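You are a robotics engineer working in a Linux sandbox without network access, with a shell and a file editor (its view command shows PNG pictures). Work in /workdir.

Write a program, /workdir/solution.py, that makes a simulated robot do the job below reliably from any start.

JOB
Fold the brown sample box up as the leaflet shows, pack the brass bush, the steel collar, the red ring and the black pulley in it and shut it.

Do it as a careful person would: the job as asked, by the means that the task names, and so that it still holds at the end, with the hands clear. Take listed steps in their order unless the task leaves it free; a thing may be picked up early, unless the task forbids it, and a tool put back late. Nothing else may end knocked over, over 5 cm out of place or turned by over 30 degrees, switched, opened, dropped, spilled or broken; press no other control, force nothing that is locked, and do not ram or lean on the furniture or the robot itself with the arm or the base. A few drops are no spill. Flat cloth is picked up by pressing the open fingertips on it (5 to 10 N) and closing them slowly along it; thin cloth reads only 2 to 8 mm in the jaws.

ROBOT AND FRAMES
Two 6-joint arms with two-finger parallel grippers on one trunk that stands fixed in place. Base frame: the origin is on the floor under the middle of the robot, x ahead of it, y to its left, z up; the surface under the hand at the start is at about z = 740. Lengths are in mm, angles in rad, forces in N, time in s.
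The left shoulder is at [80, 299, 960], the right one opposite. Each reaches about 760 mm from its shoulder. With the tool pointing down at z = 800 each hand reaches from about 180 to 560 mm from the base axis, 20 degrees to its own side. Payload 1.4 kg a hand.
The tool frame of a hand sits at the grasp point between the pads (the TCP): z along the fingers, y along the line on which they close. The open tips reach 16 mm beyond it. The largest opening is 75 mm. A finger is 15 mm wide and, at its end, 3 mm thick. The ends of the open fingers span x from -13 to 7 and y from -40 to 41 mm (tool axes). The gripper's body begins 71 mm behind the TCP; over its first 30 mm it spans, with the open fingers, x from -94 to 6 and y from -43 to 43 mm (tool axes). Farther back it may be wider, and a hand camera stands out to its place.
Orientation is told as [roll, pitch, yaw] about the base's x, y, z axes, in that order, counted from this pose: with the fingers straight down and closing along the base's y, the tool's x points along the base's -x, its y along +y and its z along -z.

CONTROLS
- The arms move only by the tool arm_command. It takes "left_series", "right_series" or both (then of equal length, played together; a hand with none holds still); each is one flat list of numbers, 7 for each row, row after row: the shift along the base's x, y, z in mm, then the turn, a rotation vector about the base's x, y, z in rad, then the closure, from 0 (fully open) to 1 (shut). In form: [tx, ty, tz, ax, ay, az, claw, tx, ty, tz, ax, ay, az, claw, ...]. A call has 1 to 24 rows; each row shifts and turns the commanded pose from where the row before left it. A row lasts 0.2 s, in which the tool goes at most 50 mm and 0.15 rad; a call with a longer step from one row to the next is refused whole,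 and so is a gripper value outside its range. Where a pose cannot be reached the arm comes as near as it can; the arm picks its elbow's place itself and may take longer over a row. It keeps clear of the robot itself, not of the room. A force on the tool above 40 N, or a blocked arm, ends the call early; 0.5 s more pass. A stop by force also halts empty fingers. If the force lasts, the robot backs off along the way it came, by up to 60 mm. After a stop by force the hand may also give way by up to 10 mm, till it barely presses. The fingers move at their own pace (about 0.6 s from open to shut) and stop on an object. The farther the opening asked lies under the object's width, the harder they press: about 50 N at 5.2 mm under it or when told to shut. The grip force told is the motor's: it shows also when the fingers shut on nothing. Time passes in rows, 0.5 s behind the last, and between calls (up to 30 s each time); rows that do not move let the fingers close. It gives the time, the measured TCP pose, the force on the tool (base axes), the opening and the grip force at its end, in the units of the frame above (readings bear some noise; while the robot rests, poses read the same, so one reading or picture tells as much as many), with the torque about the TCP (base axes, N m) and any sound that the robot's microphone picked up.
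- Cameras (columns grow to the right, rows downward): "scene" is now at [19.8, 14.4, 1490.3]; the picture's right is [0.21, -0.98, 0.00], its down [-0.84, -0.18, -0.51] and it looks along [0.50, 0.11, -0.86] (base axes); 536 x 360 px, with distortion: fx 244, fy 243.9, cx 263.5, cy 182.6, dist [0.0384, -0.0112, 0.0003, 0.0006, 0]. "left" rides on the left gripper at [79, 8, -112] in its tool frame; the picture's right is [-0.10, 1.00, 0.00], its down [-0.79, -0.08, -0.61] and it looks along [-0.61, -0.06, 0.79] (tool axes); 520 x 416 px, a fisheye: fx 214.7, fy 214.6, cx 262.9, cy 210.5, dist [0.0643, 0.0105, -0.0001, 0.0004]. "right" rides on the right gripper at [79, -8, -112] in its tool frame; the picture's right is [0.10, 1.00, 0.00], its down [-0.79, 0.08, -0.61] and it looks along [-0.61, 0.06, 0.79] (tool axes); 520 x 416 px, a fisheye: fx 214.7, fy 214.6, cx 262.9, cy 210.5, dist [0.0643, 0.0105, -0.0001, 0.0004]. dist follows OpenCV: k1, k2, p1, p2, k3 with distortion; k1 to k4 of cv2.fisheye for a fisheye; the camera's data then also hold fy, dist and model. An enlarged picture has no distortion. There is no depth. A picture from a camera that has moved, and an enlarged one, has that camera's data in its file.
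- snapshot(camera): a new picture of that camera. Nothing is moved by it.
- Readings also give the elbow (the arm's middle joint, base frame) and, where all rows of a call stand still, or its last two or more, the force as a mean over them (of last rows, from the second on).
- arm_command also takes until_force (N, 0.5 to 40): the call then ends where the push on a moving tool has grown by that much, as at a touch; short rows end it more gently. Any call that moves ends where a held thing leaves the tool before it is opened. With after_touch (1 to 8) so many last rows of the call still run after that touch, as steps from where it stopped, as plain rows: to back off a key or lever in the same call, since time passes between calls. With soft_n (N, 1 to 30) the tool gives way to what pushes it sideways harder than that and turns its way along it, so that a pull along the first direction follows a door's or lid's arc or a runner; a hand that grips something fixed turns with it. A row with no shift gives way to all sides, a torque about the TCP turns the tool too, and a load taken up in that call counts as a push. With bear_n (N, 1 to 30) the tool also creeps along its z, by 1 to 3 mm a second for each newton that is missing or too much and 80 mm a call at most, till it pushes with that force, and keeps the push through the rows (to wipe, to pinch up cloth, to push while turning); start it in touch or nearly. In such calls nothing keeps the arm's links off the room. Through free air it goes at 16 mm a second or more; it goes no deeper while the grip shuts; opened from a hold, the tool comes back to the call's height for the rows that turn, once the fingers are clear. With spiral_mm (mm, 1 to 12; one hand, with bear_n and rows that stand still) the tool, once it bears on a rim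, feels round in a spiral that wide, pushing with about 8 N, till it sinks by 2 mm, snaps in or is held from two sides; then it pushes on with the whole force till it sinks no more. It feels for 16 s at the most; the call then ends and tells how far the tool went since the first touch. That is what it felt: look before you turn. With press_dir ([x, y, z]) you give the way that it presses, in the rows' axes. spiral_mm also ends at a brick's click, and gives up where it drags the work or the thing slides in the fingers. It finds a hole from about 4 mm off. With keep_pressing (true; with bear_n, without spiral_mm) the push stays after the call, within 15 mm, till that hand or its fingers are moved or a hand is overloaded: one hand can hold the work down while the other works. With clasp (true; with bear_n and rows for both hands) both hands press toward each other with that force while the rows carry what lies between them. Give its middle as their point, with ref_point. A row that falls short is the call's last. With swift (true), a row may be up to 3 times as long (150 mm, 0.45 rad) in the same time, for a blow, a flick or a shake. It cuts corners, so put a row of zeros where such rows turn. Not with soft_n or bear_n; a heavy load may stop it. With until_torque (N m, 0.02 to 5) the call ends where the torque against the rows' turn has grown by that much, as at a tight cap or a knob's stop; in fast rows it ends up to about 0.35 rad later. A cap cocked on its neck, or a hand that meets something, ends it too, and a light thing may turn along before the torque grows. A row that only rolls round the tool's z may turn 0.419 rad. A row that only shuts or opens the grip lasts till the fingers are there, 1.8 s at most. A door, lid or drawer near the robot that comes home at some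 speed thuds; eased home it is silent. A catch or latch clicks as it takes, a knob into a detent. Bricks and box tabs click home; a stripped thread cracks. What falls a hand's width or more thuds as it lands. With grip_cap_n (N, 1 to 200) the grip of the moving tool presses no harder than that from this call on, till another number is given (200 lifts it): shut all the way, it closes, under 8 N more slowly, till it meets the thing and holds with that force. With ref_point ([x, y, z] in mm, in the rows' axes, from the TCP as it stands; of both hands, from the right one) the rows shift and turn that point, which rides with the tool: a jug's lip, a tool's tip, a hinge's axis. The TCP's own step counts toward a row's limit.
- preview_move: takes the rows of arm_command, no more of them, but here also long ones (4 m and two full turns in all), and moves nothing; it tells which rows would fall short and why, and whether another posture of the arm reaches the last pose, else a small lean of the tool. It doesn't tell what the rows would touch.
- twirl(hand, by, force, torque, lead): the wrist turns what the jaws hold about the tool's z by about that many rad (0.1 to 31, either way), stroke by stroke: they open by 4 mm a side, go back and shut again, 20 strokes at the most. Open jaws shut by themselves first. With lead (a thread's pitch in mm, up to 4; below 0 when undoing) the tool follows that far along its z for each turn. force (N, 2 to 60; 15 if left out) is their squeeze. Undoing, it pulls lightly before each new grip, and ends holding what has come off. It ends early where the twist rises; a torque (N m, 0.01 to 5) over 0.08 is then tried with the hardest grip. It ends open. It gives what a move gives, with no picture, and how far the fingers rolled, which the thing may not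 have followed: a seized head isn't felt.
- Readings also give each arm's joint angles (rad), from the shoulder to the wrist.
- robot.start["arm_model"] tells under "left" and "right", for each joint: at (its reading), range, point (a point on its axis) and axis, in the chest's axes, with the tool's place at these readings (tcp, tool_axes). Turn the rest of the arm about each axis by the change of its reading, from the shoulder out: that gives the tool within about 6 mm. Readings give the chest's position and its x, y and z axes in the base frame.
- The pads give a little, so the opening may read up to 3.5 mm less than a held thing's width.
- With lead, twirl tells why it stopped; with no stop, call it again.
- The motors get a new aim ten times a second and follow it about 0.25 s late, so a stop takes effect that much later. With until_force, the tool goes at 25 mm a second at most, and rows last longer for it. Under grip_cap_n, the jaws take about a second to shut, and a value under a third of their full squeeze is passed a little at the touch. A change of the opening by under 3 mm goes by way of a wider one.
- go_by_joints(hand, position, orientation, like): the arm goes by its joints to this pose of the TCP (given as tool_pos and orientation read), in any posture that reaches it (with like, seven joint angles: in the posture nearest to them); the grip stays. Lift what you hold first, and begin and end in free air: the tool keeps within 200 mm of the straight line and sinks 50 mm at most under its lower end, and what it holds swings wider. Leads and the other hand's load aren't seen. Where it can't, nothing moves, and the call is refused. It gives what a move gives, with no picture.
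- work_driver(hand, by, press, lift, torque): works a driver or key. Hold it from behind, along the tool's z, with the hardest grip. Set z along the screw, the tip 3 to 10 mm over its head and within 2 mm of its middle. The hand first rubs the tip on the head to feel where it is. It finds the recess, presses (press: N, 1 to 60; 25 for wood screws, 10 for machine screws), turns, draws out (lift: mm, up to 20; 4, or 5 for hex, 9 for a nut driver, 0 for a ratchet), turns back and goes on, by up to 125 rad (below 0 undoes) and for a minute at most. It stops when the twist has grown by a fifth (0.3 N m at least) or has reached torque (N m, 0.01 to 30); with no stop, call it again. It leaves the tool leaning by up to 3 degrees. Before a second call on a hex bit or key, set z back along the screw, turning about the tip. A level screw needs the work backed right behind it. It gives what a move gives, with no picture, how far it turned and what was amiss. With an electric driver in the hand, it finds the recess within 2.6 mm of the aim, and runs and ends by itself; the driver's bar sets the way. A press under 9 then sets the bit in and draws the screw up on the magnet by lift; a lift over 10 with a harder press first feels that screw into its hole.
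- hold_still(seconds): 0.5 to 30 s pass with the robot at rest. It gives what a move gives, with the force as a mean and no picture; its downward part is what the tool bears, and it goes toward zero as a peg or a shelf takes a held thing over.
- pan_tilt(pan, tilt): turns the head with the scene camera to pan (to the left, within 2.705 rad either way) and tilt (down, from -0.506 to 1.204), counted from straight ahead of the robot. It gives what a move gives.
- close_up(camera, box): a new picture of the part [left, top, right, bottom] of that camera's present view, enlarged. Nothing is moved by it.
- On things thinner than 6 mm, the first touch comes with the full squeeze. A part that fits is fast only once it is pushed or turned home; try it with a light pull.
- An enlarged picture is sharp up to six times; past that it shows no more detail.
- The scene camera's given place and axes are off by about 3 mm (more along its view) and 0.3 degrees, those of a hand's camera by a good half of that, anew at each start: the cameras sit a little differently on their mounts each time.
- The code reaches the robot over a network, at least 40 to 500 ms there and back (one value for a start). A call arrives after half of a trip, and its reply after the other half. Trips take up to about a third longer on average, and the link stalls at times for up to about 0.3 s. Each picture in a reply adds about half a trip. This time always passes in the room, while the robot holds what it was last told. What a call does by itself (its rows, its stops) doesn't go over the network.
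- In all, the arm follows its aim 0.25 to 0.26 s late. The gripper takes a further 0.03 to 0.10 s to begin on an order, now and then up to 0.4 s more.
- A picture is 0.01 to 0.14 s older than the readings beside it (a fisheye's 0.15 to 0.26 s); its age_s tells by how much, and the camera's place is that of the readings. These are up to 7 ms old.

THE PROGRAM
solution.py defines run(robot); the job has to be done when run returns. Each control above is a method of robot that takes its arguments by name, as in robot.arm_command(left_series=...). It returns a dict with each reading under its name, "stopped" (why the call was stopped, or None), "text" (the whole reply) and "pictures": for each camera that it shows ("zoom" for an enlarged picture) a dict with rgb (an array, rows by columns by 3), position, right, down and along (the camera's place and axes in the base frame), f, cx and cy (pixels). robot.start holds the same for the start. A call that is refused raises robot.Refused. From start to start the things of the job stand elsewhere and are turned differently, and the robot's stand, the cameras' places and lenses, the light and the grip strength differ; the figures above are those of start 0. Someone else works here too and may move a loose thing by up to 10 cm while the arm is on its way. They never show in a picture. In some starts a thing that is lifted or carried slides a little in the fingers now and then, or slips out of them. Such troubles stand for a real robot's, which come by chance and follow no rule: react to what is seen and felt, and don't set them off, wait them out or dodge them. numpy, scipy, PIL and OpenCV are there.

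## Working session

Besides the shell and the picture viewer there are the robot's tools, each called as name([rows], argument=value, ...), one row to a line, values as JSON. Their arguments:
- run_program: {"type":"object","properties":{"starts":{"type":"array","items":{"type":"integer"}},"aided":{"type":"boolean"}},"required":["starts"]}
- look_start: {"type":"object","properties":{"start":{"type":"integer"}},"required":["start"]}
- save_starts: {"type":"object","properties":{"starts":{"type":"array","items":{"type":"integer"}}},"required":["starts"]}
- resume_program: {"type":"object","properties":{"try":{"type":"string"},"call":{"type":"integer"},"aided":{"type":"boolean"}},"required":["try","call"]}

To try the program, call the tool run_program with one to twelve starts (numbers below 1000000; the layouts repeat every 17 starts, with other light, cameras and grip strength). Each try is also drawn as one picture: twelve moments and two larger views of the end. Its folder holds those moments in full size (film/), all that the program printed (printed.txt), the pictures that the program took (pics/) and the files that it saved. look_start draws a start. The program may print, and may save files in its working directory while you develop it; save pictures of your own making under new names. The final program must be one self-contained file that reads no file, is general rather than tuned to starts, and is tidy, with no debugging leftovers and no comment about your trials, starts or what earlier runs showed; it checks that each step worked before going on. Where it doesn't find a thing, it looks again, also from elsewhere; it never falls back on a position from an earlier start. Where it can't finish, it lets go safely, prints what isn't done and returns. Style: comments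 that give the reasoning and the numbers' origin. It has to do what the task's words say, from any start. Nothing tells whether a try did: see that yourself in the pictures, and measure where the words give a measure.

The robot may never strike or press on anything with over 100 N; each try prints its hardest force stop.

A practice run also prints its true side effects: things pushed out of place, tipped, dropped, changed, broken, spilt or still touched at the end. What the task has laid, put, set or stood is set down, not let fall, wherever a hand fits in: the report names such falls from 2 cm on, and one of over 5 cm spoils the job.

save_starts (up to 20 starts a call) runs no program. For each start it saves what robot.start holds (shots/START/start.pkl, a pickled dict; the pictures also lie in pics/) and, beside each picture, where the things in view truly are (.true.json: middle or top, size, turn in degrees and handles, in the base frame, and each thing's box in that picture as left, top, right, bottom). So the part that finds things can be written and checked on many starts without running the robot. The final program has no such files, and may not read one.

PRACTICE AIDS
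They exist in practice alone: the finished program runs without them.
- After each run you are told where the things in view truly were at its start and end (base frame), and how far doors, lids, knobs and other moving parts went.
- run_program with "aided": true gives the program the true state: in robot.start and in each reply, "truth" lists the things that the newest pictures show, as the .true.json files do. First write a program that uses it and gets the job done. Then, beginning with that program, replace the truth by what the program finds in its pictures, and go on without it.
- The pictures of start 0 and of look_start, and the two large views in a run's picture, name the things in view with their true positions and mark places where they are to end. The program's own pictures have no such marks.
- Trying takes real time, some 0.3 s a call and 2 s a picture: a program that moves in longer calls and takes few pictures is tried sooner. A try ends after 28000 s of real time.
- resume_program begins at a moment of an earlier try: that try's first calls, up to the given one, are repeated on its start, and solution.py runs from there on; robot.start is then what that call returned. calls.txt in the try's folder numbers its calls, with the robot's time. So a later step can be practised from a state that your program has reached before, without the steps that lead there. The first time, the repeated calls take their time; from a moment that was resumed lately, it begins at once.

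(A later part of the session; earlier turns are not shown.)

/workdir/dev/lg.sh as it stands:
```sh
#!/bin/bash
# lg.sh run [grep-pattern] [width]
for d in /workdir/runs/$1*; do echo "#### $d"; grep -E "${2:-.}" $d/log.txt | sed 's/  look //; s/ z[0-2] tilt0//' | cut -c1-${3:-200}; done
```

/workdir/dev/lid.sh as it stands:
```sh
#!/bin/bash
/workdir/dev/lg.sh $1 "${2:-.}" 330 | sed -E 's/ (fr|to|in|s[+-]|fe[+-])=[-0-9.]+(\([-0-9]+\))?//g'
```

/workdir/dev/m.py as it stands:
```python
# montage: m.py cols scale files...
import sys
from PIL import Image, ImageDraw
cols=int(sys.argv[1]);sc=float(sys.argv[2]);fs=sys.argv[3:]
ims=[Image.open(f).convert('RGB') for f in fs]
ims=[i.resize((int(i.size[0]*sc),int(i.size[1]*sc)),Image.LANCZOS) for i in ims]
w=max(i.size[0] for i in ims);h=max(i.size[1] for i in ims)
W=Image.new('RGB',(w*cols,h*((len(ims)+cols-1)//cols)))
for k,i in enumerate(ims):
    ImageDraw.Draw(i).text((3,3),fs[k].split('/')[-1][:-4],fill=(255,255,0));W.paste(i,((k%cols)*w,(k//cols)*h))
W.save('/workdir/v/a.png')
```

```bash
cd /workdir; dev/lid.sh 072 | sed 's/ M \[[^]]*\]//; s/ fl=[0-9.()]*//; s/ be[+-]=[0-9.()]*//g; s/ lid w0.0 g4.//'; python3 dev/m.py 3 1 $(ls runs/072_start1/ov* | tail -6)
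```

```text
#### /workdir/runs/072_start1
resumed 0.0 /workdir/runs/071_start1/state.pkl call 449
left 0.99 106 d0 #454 t724 box 387,1,183 (true 388,0,184) ba=90(90) li=42(42) w+=81(78) w-=80(78)
    458 wing- eased 7.0 F [-0.4 -1.6  5.4] li=41.8 w+=77.6 ba=90.5 w-=77.5
    460 sunk [-0.4  2.3] F [-1.2 -0.9  6.2] li=41.8 w+=77.5 ba=90.5 w-=77.2
left 0.90 170 d133 #465 t737 box 387,2,183 (true 388,1,183) ba=91(90) li=42(42) w+=81(77) w-=80(76)
    469 wing+ eased 7.0 F [ 0.6 -2.2  5. ] li=42.0 w+=85.5 ba=90.5 w-=75.5
    471 sunk [-1.6  6.7] F [ 1.5 -0.9  5.9] li=42.1 w+=85.6 ba=90.5 w-=75.5
    473 wing+ eased 5.0 F [ 1.4 -1.4  3.9] li=41.9 w+=85.7 ba=90.5 w-=75.5
    475 sunk [-1.6  7.4] F [ 0.9 -2.4  6.7] li=42.0 w+=85.9 ba=90.5 w-=75.4
    477 wing+ eased 3.5 F [ 1.4 -0.6  1.2] li=41.5 w+=85.9 ba=90.5 w-=75.5
    479 sunk [-2.5  9.2] F [ 0.9 -1.5  5.2] li=42.0 w+=85.9 ba=90.5 w-=75.3
    481 wing+ eased 2.0 F [-3.1 -0.9  0.3] li=39.6 w+=85.6 ba=90.5 w-=75.3
    483 sunk [-3.  14.8] F [ 2.7 -1.8  3.6] li=41.9 w+=85.9 ba=90.5 w-=75.1
left 0.94 87 d0 #488 t760 box 389,6,184 (true 395,13,185) ba=91(90) li=42(42) w+=81(81) w-=79(75)
    492 wing- eased 7.0 F [-0.9 -2.   6.3] li=41.7 w+=81.1 ba=90.5 w-=75.3
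    494 sunk [-0.2  2.8] F [-1.  -1.8  7.4] li=41.7 w+=81.1 ba=90.5 w-=75.3
    496 wing- eased 5.0 F [-2.3 -2.3  4. ] li=41.7 w+=81.0 ba=90.5 w-=75.3
    498 sunk [-0.5  2.7] F [ 1.1 -3.   8.4] li=41.7 w+=81.0 ba=90.5 w-=75.3
    500 wing- eased 3.5 F [ 0.1 -1.2  3.5] li=41.6 w+=80.9 ba=90.5 w-=75.3
    502 sunk [-0.3  3. ] F [ 0.8 -2.3  8.6] li=41.6 w+=80.9 ba=90.5 w-=75.3
    504 wing- eased 2.0 F [-0.7 -1.4  1.5] li=41.5 w+=80.8 ba=90.5 w-=75.3
    506 sunk [-0.4  3.1] F [ 0.7 -3.1  8.7] li=41.6 w+=80.7 ba=90.5 w-=75.2
left 0.94 156 d0 #511 t782 box 390,7,184 (true 398,16,183) ba=91(90) li=42(42) w+=81(82) w-=79(64)
    515 wing+ eased 7.0 F [ 1.2 -1.2  4.5] li=42.7 w+=92.8 ba=90.5 w-=63.3
    517 sunk [-1.1  5.1] F [-0.5 -1.9  5.8] li=43.0 w+=92.8 ba=90.5 w-=62.7
    519 wing+ eased 5.0 F [ 0.9 -1.4  3.9] li=43.1 w+=92.9 ba=90.5 w-=62.0
    521 sunk [-1.1  5.9] F [-0.8 -1.1  6.1] li=43.3 w+=92.9 ba=90.5 w-=61.2
    523 wing+ eased 3.5 F [ 0.7 -0.3  1.1] li=42.6 w+=92.0 ba=90.5 w-=62.4
    525 sunk [-0.5  6.8] F [ 0.5 -2.   6.4] li=43.2 w+=92.0 ba=90.5 w-=61.8
    527 wing+ eased 2.0 F [-0.6 -1.2 -0.4] li=42.5 w+=91.5 ba=90.5 w-=62.8
    529 sunk [-0.2  7.5] F [ 1.1 -1.4  5.3] li=43.0 w+=91.4 ba=90.5 w-=62.3
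left 0.86 72 d133 #534 t804 box 408,23,184 (true 401,22,182) ba=89(90) li=45(44) w+=81(84) w-=82(59)
    538 wing- eased 7.0 F [-1.2 -1.2  5.1] li=44.3 w+=83.8 ba=90.5 w-=56.7
    540 sunk [0.3 3. ] F [-0.9 -1.5  5.9] li=44.3 w+=83.8 ba=90.5 w-=56.5
    542 wing- eased 5.0 F [-1.8 -2.7  4.4] li=44.4 w+=83.9 ba=90.5 w-=56.4
    544 sunk [0.3 3.6] F [ 0.8 -2.3  7.3] li=44.5 w+=83.9 ba=90.5 w-=56.1
    546 wing- eased 3.5 F [ 0.8 -1.3  4. ] li=44.5 w+=83.9 ba=90.5 w-=56.1
    548 sunk [0.3 3.8] F [ 0.5 -1.5  7.4] li=44.5 w+=83.9 ba=90.5 w-=56.0
    550 wing- eased 2.0 F [-0.4 -0.9  1.7] li=44.6 w+=83.9 ba=90.5 w-=55.9
    552 sunk [0.5 3.7] F [-0.3 -2.   6.3] li=44.6 w+=83.9 ba=90.5 w-=55.9
left 0.89 157 d133 #557 t827 box 401,24,181 (true 402,22,181) ba=92(90) li=47(48) w+=86(85) w-=48(49)
    561 wing+ eased 7.0 F [ 0.5 -1.4  3.2] li=47.9 w+=95.7 ba=90.5 w-=49.1
    563 sunk [-0.5  4.4] F [-1.7 -2.3  6.4] li=48.5 w+=95.9 ba=90.5 w-=48.3
    565 wing+ eased 5.0 F [ 0.6 -0.9  2.8] li=48.5 w+=95.6 ba=90.5 w-=47.9
    567 sunk [-0.1  4.5] F [ 0.  -1.3  6.1] li=48.9 w+=95.6 ba=90.5 w-=47.4
    569 wing+ eased 3.5 F [ 1.1 -1.3  2.4] li=49.1 w+=95.7 ba=90.5 w-=46.9
    571 sunk [0.1 5.1] F [-1.9 -1.6  5.9] li=49.4 w+=95.7 ba=90.5 w-=46.4
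    573 wing+ eased 2.0 F [-0.5  0.1  0.7] li=48.5 w+=94.3 ba=90.4 w-=47.5
    575 sunk [0.6 5. ] F [-3.2 -1.8  4.8] li=48.9 w+=94.3 ba=90.5 w-=47.4
Traceback (most recent call last):
  File "/workdir/dev/lab.py", line 73, in run
    try: f(g,job)
  File "solution.py", line 7, in run
    j.shut3()
  File "/workdir/dev/steps.py", line 596, in shut3
    self.tuck_wings()
  File "/workdir/dev/steps.py", line 588, in tuck_wings
    raise Trouble('the wings do not go into the box')
rig.Trouble: the wings do not go into the box
END #577 t845 box 401,24,181 (true 405,25,180) ba=92(90) li=47(49) w+=86(85) w-=48(47)
```

```bash
cd /workdir; ls; wc -l dev/*.py; cat solution.py
```

```text
dev
pics
runs
shots
solution.py
start0
v
    94 dev/boxm.py
    45 dev/cal1.py
    21 dev/cal2.py
    28 dev/cam.py
   428 dev/core.py
    11 dev/dbg.py
    53 dev/exp018.py
    36 dev/exp021.py
    78 dev/exp023.py
    29 dev/geo.py
    35 dev/kin.py
    76 dev/lab.py
    11 dev/m.py
   102 dev/mot.py
    77 dev/old_front.py
    65 dev/old_lid.py
   180 dev/rig.py
    14 dev/st.py
   597 dev/steps.py
    17 dev/t1.py
    11 dev/t10.py
    19 dev/t11.py
     9 dev/t12.py
    17 dev/t13.py
    11 dev/t14.py
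     9 dev/t15.py
     9 dev/t16.py
     9 dev/t17.py
    10 dev/t18.py
    14 dev/t2.py
    15 dev/t3.py
     6 dev/t4.py
    13 dev/t5.py
     7 dev/t6.py
    14 dev/t7.py
    20 dev/t8.py
    10 dev/t9.py
  2200 total
import sys
sys.path.insert(0,'/workdir/dev')
from lab import *
from steps import *
@guarded
def run(g,j):
    j.shut3()
    g.snap('scene',[210,140,330,240])
```

```bash
cd /workdir; cat dev/core.py
```

```text
import cv2
import numpy as np
from scipy.spatial import cKDTree
from scipy.spatial.transform import Rotation

rad, deg = np.radians, np.degrees
X, Y, Z = np.eye(3)
HANDS = ('left', 'right')
TABLE = 740.0   # height of the bench top, from the job sheet
CARD = 3.0      # thickness of the board


# ---------------------------------------------------------------- small geometry

def unit(v):
    return v / (np.linalg.norm(v, axis=-1, keepdims=True) + 1e-12)


def turn(axis, angle):
    """Rotation matrix about a unit axis."""
    c, s = np.cos(angle), np.sin(angle)
    x, y, z = axis
    k = 1 - c
    return np.array([[c + x * x * k, x * y * k - z * s, x * z * k + y * s],
                     [y * x * k + z * s, c + y * y * k, y * z * k - x * s],
                     [z * x * k - y * s, z * y * k + x * s, c + z * z * k]])


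def from_vector(v):
    angle = np.linalg.norm(v)
    return turn(np.asarray(v) / angle, angle) if angle > 1e-12 else np.eye(3)


def to_vector(R):
    return Rotation.from_matrix(R).as_rotvec()


def in_polygon(poly, pts):
    a, b, y = poly, np.roll(poly, -1, 0), pts[:, 1:2]
    rise = np.where(b[:, 1] == a[:, 1], 1e-9, b[:, 1] - a[:, 1])
    cross = ((a[:, 1] > y) != (b[:, 1] > y)) & (pts[:, :1] < a[:, 0] + (b[:, 0] - a[:, 0]) * (y - a[:, 1]) / rise)
    return cross.sum(1) % 2 == 1


# ---------------------------------------------------------------- the box

class Panel:
    """One flat piece of the blank. Its hinge runs through `at`; `out` points from there into the piece."""

    def __init__(self, parent, at, out, outline, slots=()):
        self.parent = parent
        self.at, self.out = np.array([*at, 0.]), np.array([*out, 0.])
        self.axis = np.cross(self.out, Z)
        self.poly = np.array(outline, float)
        self.width = ((self.poly - self.at[:2]) @ self.out[:2]).max()
        pts, normals, in_slot = [], [], []
        for k, ring in enumerate([self.poly, *map(np.array, slots)]):
            for a, b in zip(ring, np.roll(ring, -1, 0)):
                length = np.linalg.norm(b - a)
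                n = max(1, round(length / 6)) if length > 8 or k else 0
                pts += [[*(a + (b - a) * (i + .5) / n), 0] for i in range(n)]
                normals += [[(b - a)[1] / length, (a - b)[0] / length, 0]] * n
                in_slot += [k > 0] * n
        self.rim, self.rim_normal, self.in_slot = np.array(pts), np.array(normals), np.array(in_slot)
        low, high = self.poly.min(0) + 2, self.poly.max(0)
        grid = np.mgrid[low[0]:high[0]:9, low[1]:high[1]:9].reshape(2, -1).T
        grid = grid[in_polygon(self.poly, grid)]
        self.face = np.c_[grid, np.zeros(len(grid))]


def cut_pattern():
    """The blank as measured on enlarged pictures (mm). Origin: middle of the floor; v runs toward the lid."""
    def both(half):
        return half + [(-u, v) for u, v in half[::-1]]

    slots = [[(u, -72.7), (u, -68.3), (u + 37, -68.3), (u + 37, -72.7)] for u in (-69, 32)]
    p = {'floor': Panel(None, (0, 0), (0, 1), both([(91.5, -76.5), (91.5, 76.5)]), slots),
         'front': Panel('floor', (0, -76.5), (0, -1), both([(91.5, -125), (91.5, -76.5)])),
         'top': Panel('front', (0, -125), (0, -1), both([(89, -131), (89, -125)])),
         'inner': Panel('top', (0, -131), (0, -1), both(
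             [(33.5, -178), (35.5, -181), (65.5, -181), (67.5, -178), (86.3, -178), (88.7, -131)])),
         'back': Panel('floor', (0, 76.5), (0, 1), both([(91.5, 76.5), (91.5, 125)])),
         'lid': Panel('back', (0, 125), (0, 1), both([(87.5, 125), (87.5, 268)])),
         'flap': Panel('lid', (0, 268), (0, 1), both([(82, 268), (71, 307)]))}
    for s, k in ((1, '+'), (-1, '-')):
        def side(outline):
            return [(s * u, v) for u, v in outline][::s]

        p['side' + k] = Panel('floor', (s * 91.5, 0), (s, 0), side(
            [(91.5, -73.5), (139.5, -73.5), (139.5, 73.5), (91.5, 73.5)]))
        p['front ear' + k] = Panel('side' + k, (s * 116, -73.5), (0, -1), side(
            [(94.5, -133.5), (128, -133.5), (137.5, -113.5), (137.5, -73.5), (94.5, -73.5)]))
        p['back ear' + k] = Panel('side' + k, (s * 116, 73.5), (0, 1), side(
            [(94.5, 73.5), (137.5, 73.5), (137.5, 108.3), (128, 128.3), (94.5, 128.3)]))
        p['wing' + k] = Panel('lid', (s * 87.5, 210), (s, 0), side(
            [(87.5, 130.5), (95, 132), (103, 138), (116, 153), (127, 175), (127, 245), (87.5, 260)]))
    return p


PANELS = cut_pattern()
HINGES = list(PANELS)[1:]


def ancestry(name):
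    return [] if name == 'floor' else [name] + ancestry(PANELS[name].parent)


def place_panels(pose, angles):
    """For each panel (R, t) that takes points of the flat pattern (z = 0 mid-card) to the base frame."""
    frames = {'floor': (turn(Z, pose[2]), np.array([pose[0], pose[1], TABLE + CARD / 2]))}
    for name in HINGES:
        p = PANELS[name]
        R, t = frames[p.parent]
        fold = turn(p.axis, rad(angles[name]))
        frames[name] = R @ fold, t + R @ (p.at - fold @ p.at)
    return frames


def card_depth(frames, eye, pts):
    """How far along the ray from the eye through each point card is first met, in mm past that point."""
    rays = pts - eye
    far = np.linalg.norm(rays, axis=1)
    depth = np.full(len(pts), np.inf)
    for name, (R, t) in frames.items():
        o, d = (eye - t) @ R, rays @ R
        k = (np.sign(o[2]) * CARD / 2 - o[2]) / np.where(abs(d[:, 2]) < 1e-9, 1e-9, d[:, 2])
        hit = (k > 0) & in_polygon(PANELS[name].poly, o[:2] + d[:, :2] * k[:, None])
        depth[hit] = np.minimum(depth[hit], ((k - 1) * far)[hit])
    return depth


# ---------------------------------------------------------------- the arms

class Chain:
    """Kinematics of one arm from robot.start['arm_model']; its third entry is a joint this arm lacks."""
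    USED = [0, 1, 3, 4, 5, 6]

    def __init__(self, model, chest):
        self.at, self.range = np.array(model['at'])[self.USED], np.array(model['range'])[self.USED]
        self.point = np.array(model['point'])[self.USED] + chest
        self.axis = unit(np.array(model['axis'])[self.USED])
        self.tcp = np.array(model['tcp']) + chest
        self.R = Rotation.from_matrix(np.array(model['tool_axes']).T).as_matrix()

    def forward(self, q):
        """TCP, tool axes, and a point on and the direction of every joint's axis."""
        R, t, points, axes = np.eye(3), np.zeros(3), np.empty((6, 3)), np.empty((6, 3))
        for i in range(6):
            points[i], axes[i] = R @ self.point[i] + t, R @ self.axis[i]
            R = R @ turn(self.axis[i], q[i] - self.at[i])
            t = points[i] - R @ self.point[i]
        return R @ self.tcp + t, R @ self.R, points, axes

    def inverse(self, p, R, q):
        """Joint angles nearest to q for a tool pose, and the miss in mm (200 mm stand for 1 rad)."""
        for _ in range(40):
            p1, R1, points, axes = self.forward(q)
            miss = np.r_[p - p1, 200 * to_vector(R @ R1.T)]
            if np.linalg.norm(miss) < 0.05:
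                break
            J = np.c_[np.cross(axes, p1 - points), 200 * axes].T
            step = np.linalg.solve(J.T @ J + 25 * np.eye(6), J.T @ miss)
            q, before = np.clip(q + step * min(1, 0.5 / abs(step).max()), *self.range.T), q
            if abs(q - before).max() < 1e-4:
                break
        return q, np.linalg.norm(miss)


def read_pose(reply, hand):
    R = Rotation.from_euler('xyz', reply[hand + '_orientation']).as_matrix() @ np.diag([-1., 1, -1])
    return np.array(reply[hand + '_tool_pos']), R


# ---------------------------------------------------------------- pictures

class View:
    """A picture with its camera. `tint` is about +0.3 on brown card, 0 on grey and -0.3 on the green bench."""

    def __init__(self, picture, grey=None):
        self.data = picture
        self.eye = np.array(picture['position'], float)
        self.R = Rotation.from_matrix(np.array([picture[k] for k in ('right', 'down', 'along')]).T).as_matrix()
        self.rgb = cv2.GaussianBlur(picture['rgb'].astype(np.float32), (0, 0), 0.7)
        r, g, b = np.moveaxis(self.rgb + 8, 2, 0)
        tint = np.log(r / np.sqrt(g * b))
        if grey is None:
            # Each camera has its own colour cast; the card is the commonest warm colour in a wide view.
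            count, bins = np.histogram(tint[r > 50], np.arange(0.18, 0.5, 0.02))
            grey = bins[count.argmax()] + 0.01 - 0.3
        self.grey, self.tint = grey, (tint - grey).astype(np.float32)
        self.warmth = (r * np.exp(-grey) - (g + b) / 2).astype(np.float32)
        self.shade = np.log(r + g + b).astype(np.float32)

    def project(self, pts):
        d = self.data
        x, y, z = np.moveaxis((pts - self.eye) @ self.R, -1, 0)
        k = d.get('dist')
        if d.get('model') == 'fisheye':
            r = np.hypot(x, y) + 1e-9
            t = np.arctan2(r, z)
            scale = t * (1 + k[0] * t ** 2 + k[1] * t ** 4 + k[2] * t ** 6 + k[3] * t ** 8) / r
            a, b = x * scale, y * scale
        else:
            a, b = x / np.maximum(z, 1), y / np.maximum(z, 1)
            if d.get('model') == 'radial':
                r2 = np.minimum(a * a + b * b, 3)
                scale = 1 + k[0] * r2 + k[1] * r2 ** 2 + k[4] * r2 ** 3
                a, b = (a * scale + 2 * k[2] * a * b + k[3] * (r2 + 2 * a * a),
                        b * scale + k[2] * (r2 + 2 * b * b) + 2 * k[3] * a * b)
        return np.stack([d['f'] * a + d['cx'], d.get('fy', d['f']) * b + d['cy']], -1)

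    @staticmethod
    def sample(plane, px):
        """Values of an image plane at pixel positions of shape (n, m, 2); NaN outside the picture."""
        px = px.astype(np.float32)
        return cv2.remap(plane, px[..., 0], px[..., 1], cv2.INTER_LINEAR, borderValue=np.nan)


FREE, ON_CARD, SLOT = range(3)   # what lies behind an edge: the room, more card, the inside of a slot


def outline(view, frames):
    """Visible points on the card's edges: owner panel, place, pixel, outward image normal, kind of edge."""
    owner = np.concatenate([[i] * len(p.rim) for i, p in enumerate(PANELS.values())])
    slot = np.concatenate([p.in_slot for p in PANELS.values()])
    pts = np.concatenate([PANELS[n].rim @ R.T + t for n, (R, t) in frames.items()])
    out = np.concatenate([PANELS[n].rim_normal @ R.T for n, (R, t) in frames.items()])
    face = np.array([R[:, 2] for R, t in frames.values()])[owner]
    ray, along = unit(pts - view.eye), np.cross(face, out)
    across = unit(np.cross(along, ray))
    across *= np.sign((across * out).sum(1))[:, None]
    # Of the two corners of the cut edge, the one that sticks out farther makes the outline.
    pts = pts + face * np.where(slot, 1, np.sign((face * across).sum(1)))[:, None] * CARD / 2
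    behind = np.minimum(card_depth(frames, view.eye, pts + across), card_depth(frames, view.eye, pts + 5 * across))
    keep = ((behind > np.where(slot, -8, 12)) & (card_depth(frames, view.eye, pts - across) > -8)
            & (abs((along * ray).sum(1)) < 0.95) & (~slot | (np.linalg.norm(pts - view.eye, axis=1) < 1.3 * view.data['f'])))
    kind = np.where(slot, SLOT, np.where(np.isinf(behind), FREE, ON_CARD))
    owner, pts, across, along, kind = (a[keep] for a in (owner, pts, across, along, kind))
    px = view.project(pts)
    tangent = unit(view.project(pts + along) - px)
    normal = np.c_[tangent[:, 1], -tangent[:, 0]]
    normal *= np.sign((normal * (view.project(pts + across) - px)).sum(1))[:, None]
    return owner, pts, px, normal, kind


def edge_strength(view, px, normal, kind, reach):
    """Evidence (0..1) for a card edge at each half pixel within `reach` along the normals."""
    offsets = np.arange(-reach - 3, reach + 3.01, 0.5)
    line = px[:, None] + offsets[None, :, None] * normal[:, None]
    tint, warmth, shade = (view.sample(plane, line) for plane in (view.tint, view.warmth, view.shade))
    with np.errstate(invalid='ignore'):
        inside, beyond, darker = tint[:, :-12] > 0.15, tint[:, 12:], shade[:, 4:-8] - shade[:, 8:-4]
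        # The robot is dark grey: an edge against it is its own outline, not the card's.
        room = (beyond < -0.1) | ((beyond < 0.12) & (shade[:, :-12] - shade[:, 12:] < 0.8))
        step = (warmth[:, 4:-8] - warmth[:, 8:-4]) / (abs(warmth[:, :-12]) + abs(warmth[:, 12:]) + 15)
        evidence = np.choose(kind[:, None], [step * room, abs(darker) * 3 * (beyond > 0.15), darker.clip(0, 0.7)])
    return offsets[6:-6], np.nan_to_num(evidence * inside)


class Tracker:
    """Kalman filter over the box (place, turn, 14 creases) and the errors of both arms and the head camera.

    An arm's error is a set of joint offsets: a lasting part, and a part that holds near the last look only
    (play and sag change with the posture). So a look from a hand gives that hand's place relative to the box.
    """
    POSE, ANGLES, HEAD = slice(0, 3), slice(3, 17), slice(17, 23)
    LASTING = {'left': slice(23, 29), 'right': slice(29, 35)}
    LOCAL = {'left': slice(35, 41), 'right': slice(41, 47)}
    LOCAL_SPREAD = np.array([.005, .005, .008, .015, .015, .015])

    def __init__(self, chains):
        self.chains = chains
        self.x = np.zeros(47)
        # The job sheet's figures: head camera 3 mm and 0.3 degrees, hands 2 to 6 degrees in all.
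        self.P = np.diag(np.r_[20, 20, .1, [.3] * 14, [3] * 3, [.005] * 3, [.02, .03, .03, .05, .03, .03] * 2,
                               self.LOCAL_SPREAD, self.LOCAL_SPREAD] ** 2)
        self.grey = {}

    @property
    def pose(self):
        return self.x[self.POSE]

    @property
    def angles(self):
        return dict(zip(HINGES, self.x[self.ANGLES]))

    def frames(self, **changed):
        return place_panels(self.pose, {**self.angles, **changed})

    def offsets(self, hand):
        return self.x[self.LASTING[hand]] + self.x[self.LOCAL[hand]]

    def forget(self, index, value, spread):
        self.x[index] = value
        self.P[index, :] = self.P[:, index] = 0
        self.P[index, index] = np.square(spread)

    def set_angle(self, name, value, spread):
        self.forget(3 + HINGES.index(name), value, spread)

    def spread(self, name):
        i = 3 + HINGES.index(name)
        return np.sqrt(self.P[i, i])

    def loosen(self, mm, turned):
        self.P[[0, 1, 2], [0, 1, 2]] += np.square([mm, mm, turned])

    def view(self, picture, camera, q=None):
        """Wrap a new picture; q: the joint readings of the hand that carries the camera."""
        view = View(picture, self.grey.get(camera))
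        self.grey[camera] = view.grey
        view.camera, view.q, view.given = camera, q, (view.eye, view.R)
        if camera in HANDS:
            self.forget(np.r_[self.LOCAL[camera]], 0, self.LOCAL_SPREAD)
        self.correct(view)
        return view

    def correct(self, view):
        eye, R = view.given
        if view.camera in HANDS:
            chain = self.chains[view.camera]
            p0, R0 = chain.forward(view.q)[:2]
            p1, R1, view.points, view.axes = chain.forward(view.q + self.offsets(view.camera))
            view.eye, view.R = p1 + R1 @ R0.T @ (eye - p0), R1 @ R0.T @ R
        else:
            view.eye, view.R = eye + self.x[self.HEAD][:3], from_vector(self.x[self.HEAD][3:]) @ R

    def jacobian(self, view, frames, owner, pts, px, normal):
        """How far each outline point moves along its image normal for a unit change of each state."""
        g = np.stack([((view.project(pts + 0.1 * e) - px) * normal).sum(1) / 0.1 for e in np.eye(3)], 1)

        def swing(point, axis):
            return (np.cross(axis, pts - point) * g).sum(1)

        J = np.zeros((len(pts), len(self.x)))
        J[:, :2], J[:, 2] = g[:, :2], swing(frames['floor'][1], Z)
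        for i, name in enumerate(HINGES):
            R, t = frames[name]
            carried = np.array([name in ancestry(other) for other in PANELS])[owner]
            J[:, 3 + i] = carried * rad(swing(R @ PANELS[name].at + t, R @ PANELS[name].axis))
        if view.camera in HANDS:
            J[:, self.LASTING[view.camera]] = J[:, self.LOCAL[view.camera]] = np.stack(
                [-swing(p, a) for p, a in zip(view.points, view.axes)], 1)
        else:
            J[:, self.HEAD] = -np.c_[g, np.stack([swing(view.eye, e) for e in np.eye(3)], 1)]
        return J

    def fit(self, view, reaches=(24, 16, 10, 6, 4, 3, 2)):
        """Pull the model onto the edges in the picture; returns the share and number of edge points met."""
        x0, weight0 = self.x.copy(), np.linalg.inv(self.P)
        for reach in reaches:
            self.correct(view)
            frames = self.frames()
            owner, pts, px, normal, kind = outline(view, frames)
            if len(pts) < 10:
                self.x = x0
                return 0, 0
            offsets, strength = edge_strength(view, px, normal, kind, reach)
            best = (strength * np.exp(-(offsets / (1.5 * reach)) ** 2)).argmax(1).clip(2, len(offsets) - 3)
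            near = np.take_along_axis(strength, best[:, None] + np.arange(-2, 3), 1)
            peak = (near - near[:, 2:3] / 2).clip(0)
            error = offsets[best] + 0.5 * (peak @ np.arange(-2, 3)) / (peak.sum(1) + 1e-9)
            # Card on card is a faint cue that creases and shadows mimic: trust it only close up, and less.
            trust = (near[:, 2] > 0.15) * np.choose(kind, [1, 0.3 * (reach <= 6), 0.6 * (reach <= 10)])
            J = self.jacobian(view, frames, owner, pts, px, normal)
            sigma, step = max(reach / 3, 0.8), np.zeros(len(x0))
            for _ in range(6):
                # Neighbouring points share their errors, so four of them count as one.
                w = trust / (1 + ((error - J @ step) / (1.5 * sigma)) ** 2) ** 2 / sigma ** 2 / 4
                information = J.T @ (J * w[:, None]) + weight0
                step = np.linalg.solve(information, J.T @ (w * error) - weight0 @ (self.x - x0))
            self.x = self.x + step
        self.P = np.linalg.inv(information)
        self.correct(view)
        met = (trust > 0) & (abs(error - J @ step) < 1.5)
        # A point that should be card but shows bench, or the other way round, speaks against the fit.
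        with np.errstate(invalid='ignore'):
            tint = view.sample(view.tint, px[:, None] + np.array([-4, 4])[None, :, None] * normal[:, None])
            wrong = (kind != SLOT) & (tint[:, 0] < -0.15) | (kind == FREE) & (tint[:, 1] > 0.2)
        return met.sum() / max(1, met.sum() + (wrong & ~met).sum()), int((met & (kind != ON_CARD)).sum())

    def follow(self, view):
        """Fit a picture; where that goes badly, try again with more doubt about the creases and the place.
        A fit that stays bad is not believed. Returns whether the box was recognised."""
        x0, P0, best = self.x, self.P, (0, self.x, self.P)
        for doubt, radius in ((0, 0), (1, 0), (1, 48), (1, 132)):
            self.x, self.P = x0.copy(), P0.copy()
            self.loosen(12 * doubt, 0.06 * doubt)
            for i, (name, angle) in enumerate(self.angles.items(), 3):
                if doubt and self.spread(name) > 3:
                    self.set_angle(name, angle, 25)
                elif angle > 5:
                    # A folded crease creeps, and a neighbour's fold may have pushed it.
                    self.P[i, i] += (6 if doubt else 1) ** 2
            if radius:
                self.correct(view)
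                self.search(view, self.pose[:2], radius, self.pose[2] + rad(np.arange(-4, 5) * radius / 22))
            share, count = self.fit(view)
            if count > 30 and share > best[0] + 0.02:
                best = share, self.x, self.P
            if best[0] > 0.93:
                break
        self.x, self.P = best[1:] if best[0] > 0.8 else (x0, P0)
        self.correct(view)
        self.share = best[0], count, doubt + radius
        return best[0] > 0.8

    def search(self, view, centre, radius, turns):
        """Coarse place and turn of the box from its colour: card inside the outline, none just outside."""
        frames = place_panels((0, 0, 0), self.angles)
        inner = np.concatenate([PANELS[n].face @ R.T + t for n, (R, t) in frames.items()])[::4]
        outer = np.concatenate([(PANELS[n].rim + 12 * PANELS[n].rim_normal) @ R.T + t
                                for n, (R, t) in frames.items()])
        evidence = np.clip(view.tint / 0.2, -1, 1)
        best = (-np.inf, None)
        for pitch, spin in ((12, turns), (4, rad([-4, -2, 0, 2, 4]))):
            shifts = np.mgrid[-radius:radius + 1:pitch, -radius:radius + 1:pitch, :1].reshape(3, -1).T + [*centre, 0]
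            for yaw in spin + (0 if best[1] is None else best[1][2]):
                R = turn(Z, yaw)
                rim = outer[np.isinf(card_depth(frames, (view.eye - [*centre, 0]) @ R, outer))][::2]
                seen = [np.nan_to_num(view.sample(evidence, view.project(p @ R.T + shifts[:, None])))
                        for p in (inner, rim)]
                score = seen[0].mean(1) - seen[1].mean(1)
                if score.max() > best[0]:
                    best = score.max(), np.r_[shifts[score.argmax(), :2], yaw]
            centre, radius = best[1][:2], 12
        self.forget(np.arange(3), best[1], [8, 8, 0.04])
        return best[0]
```

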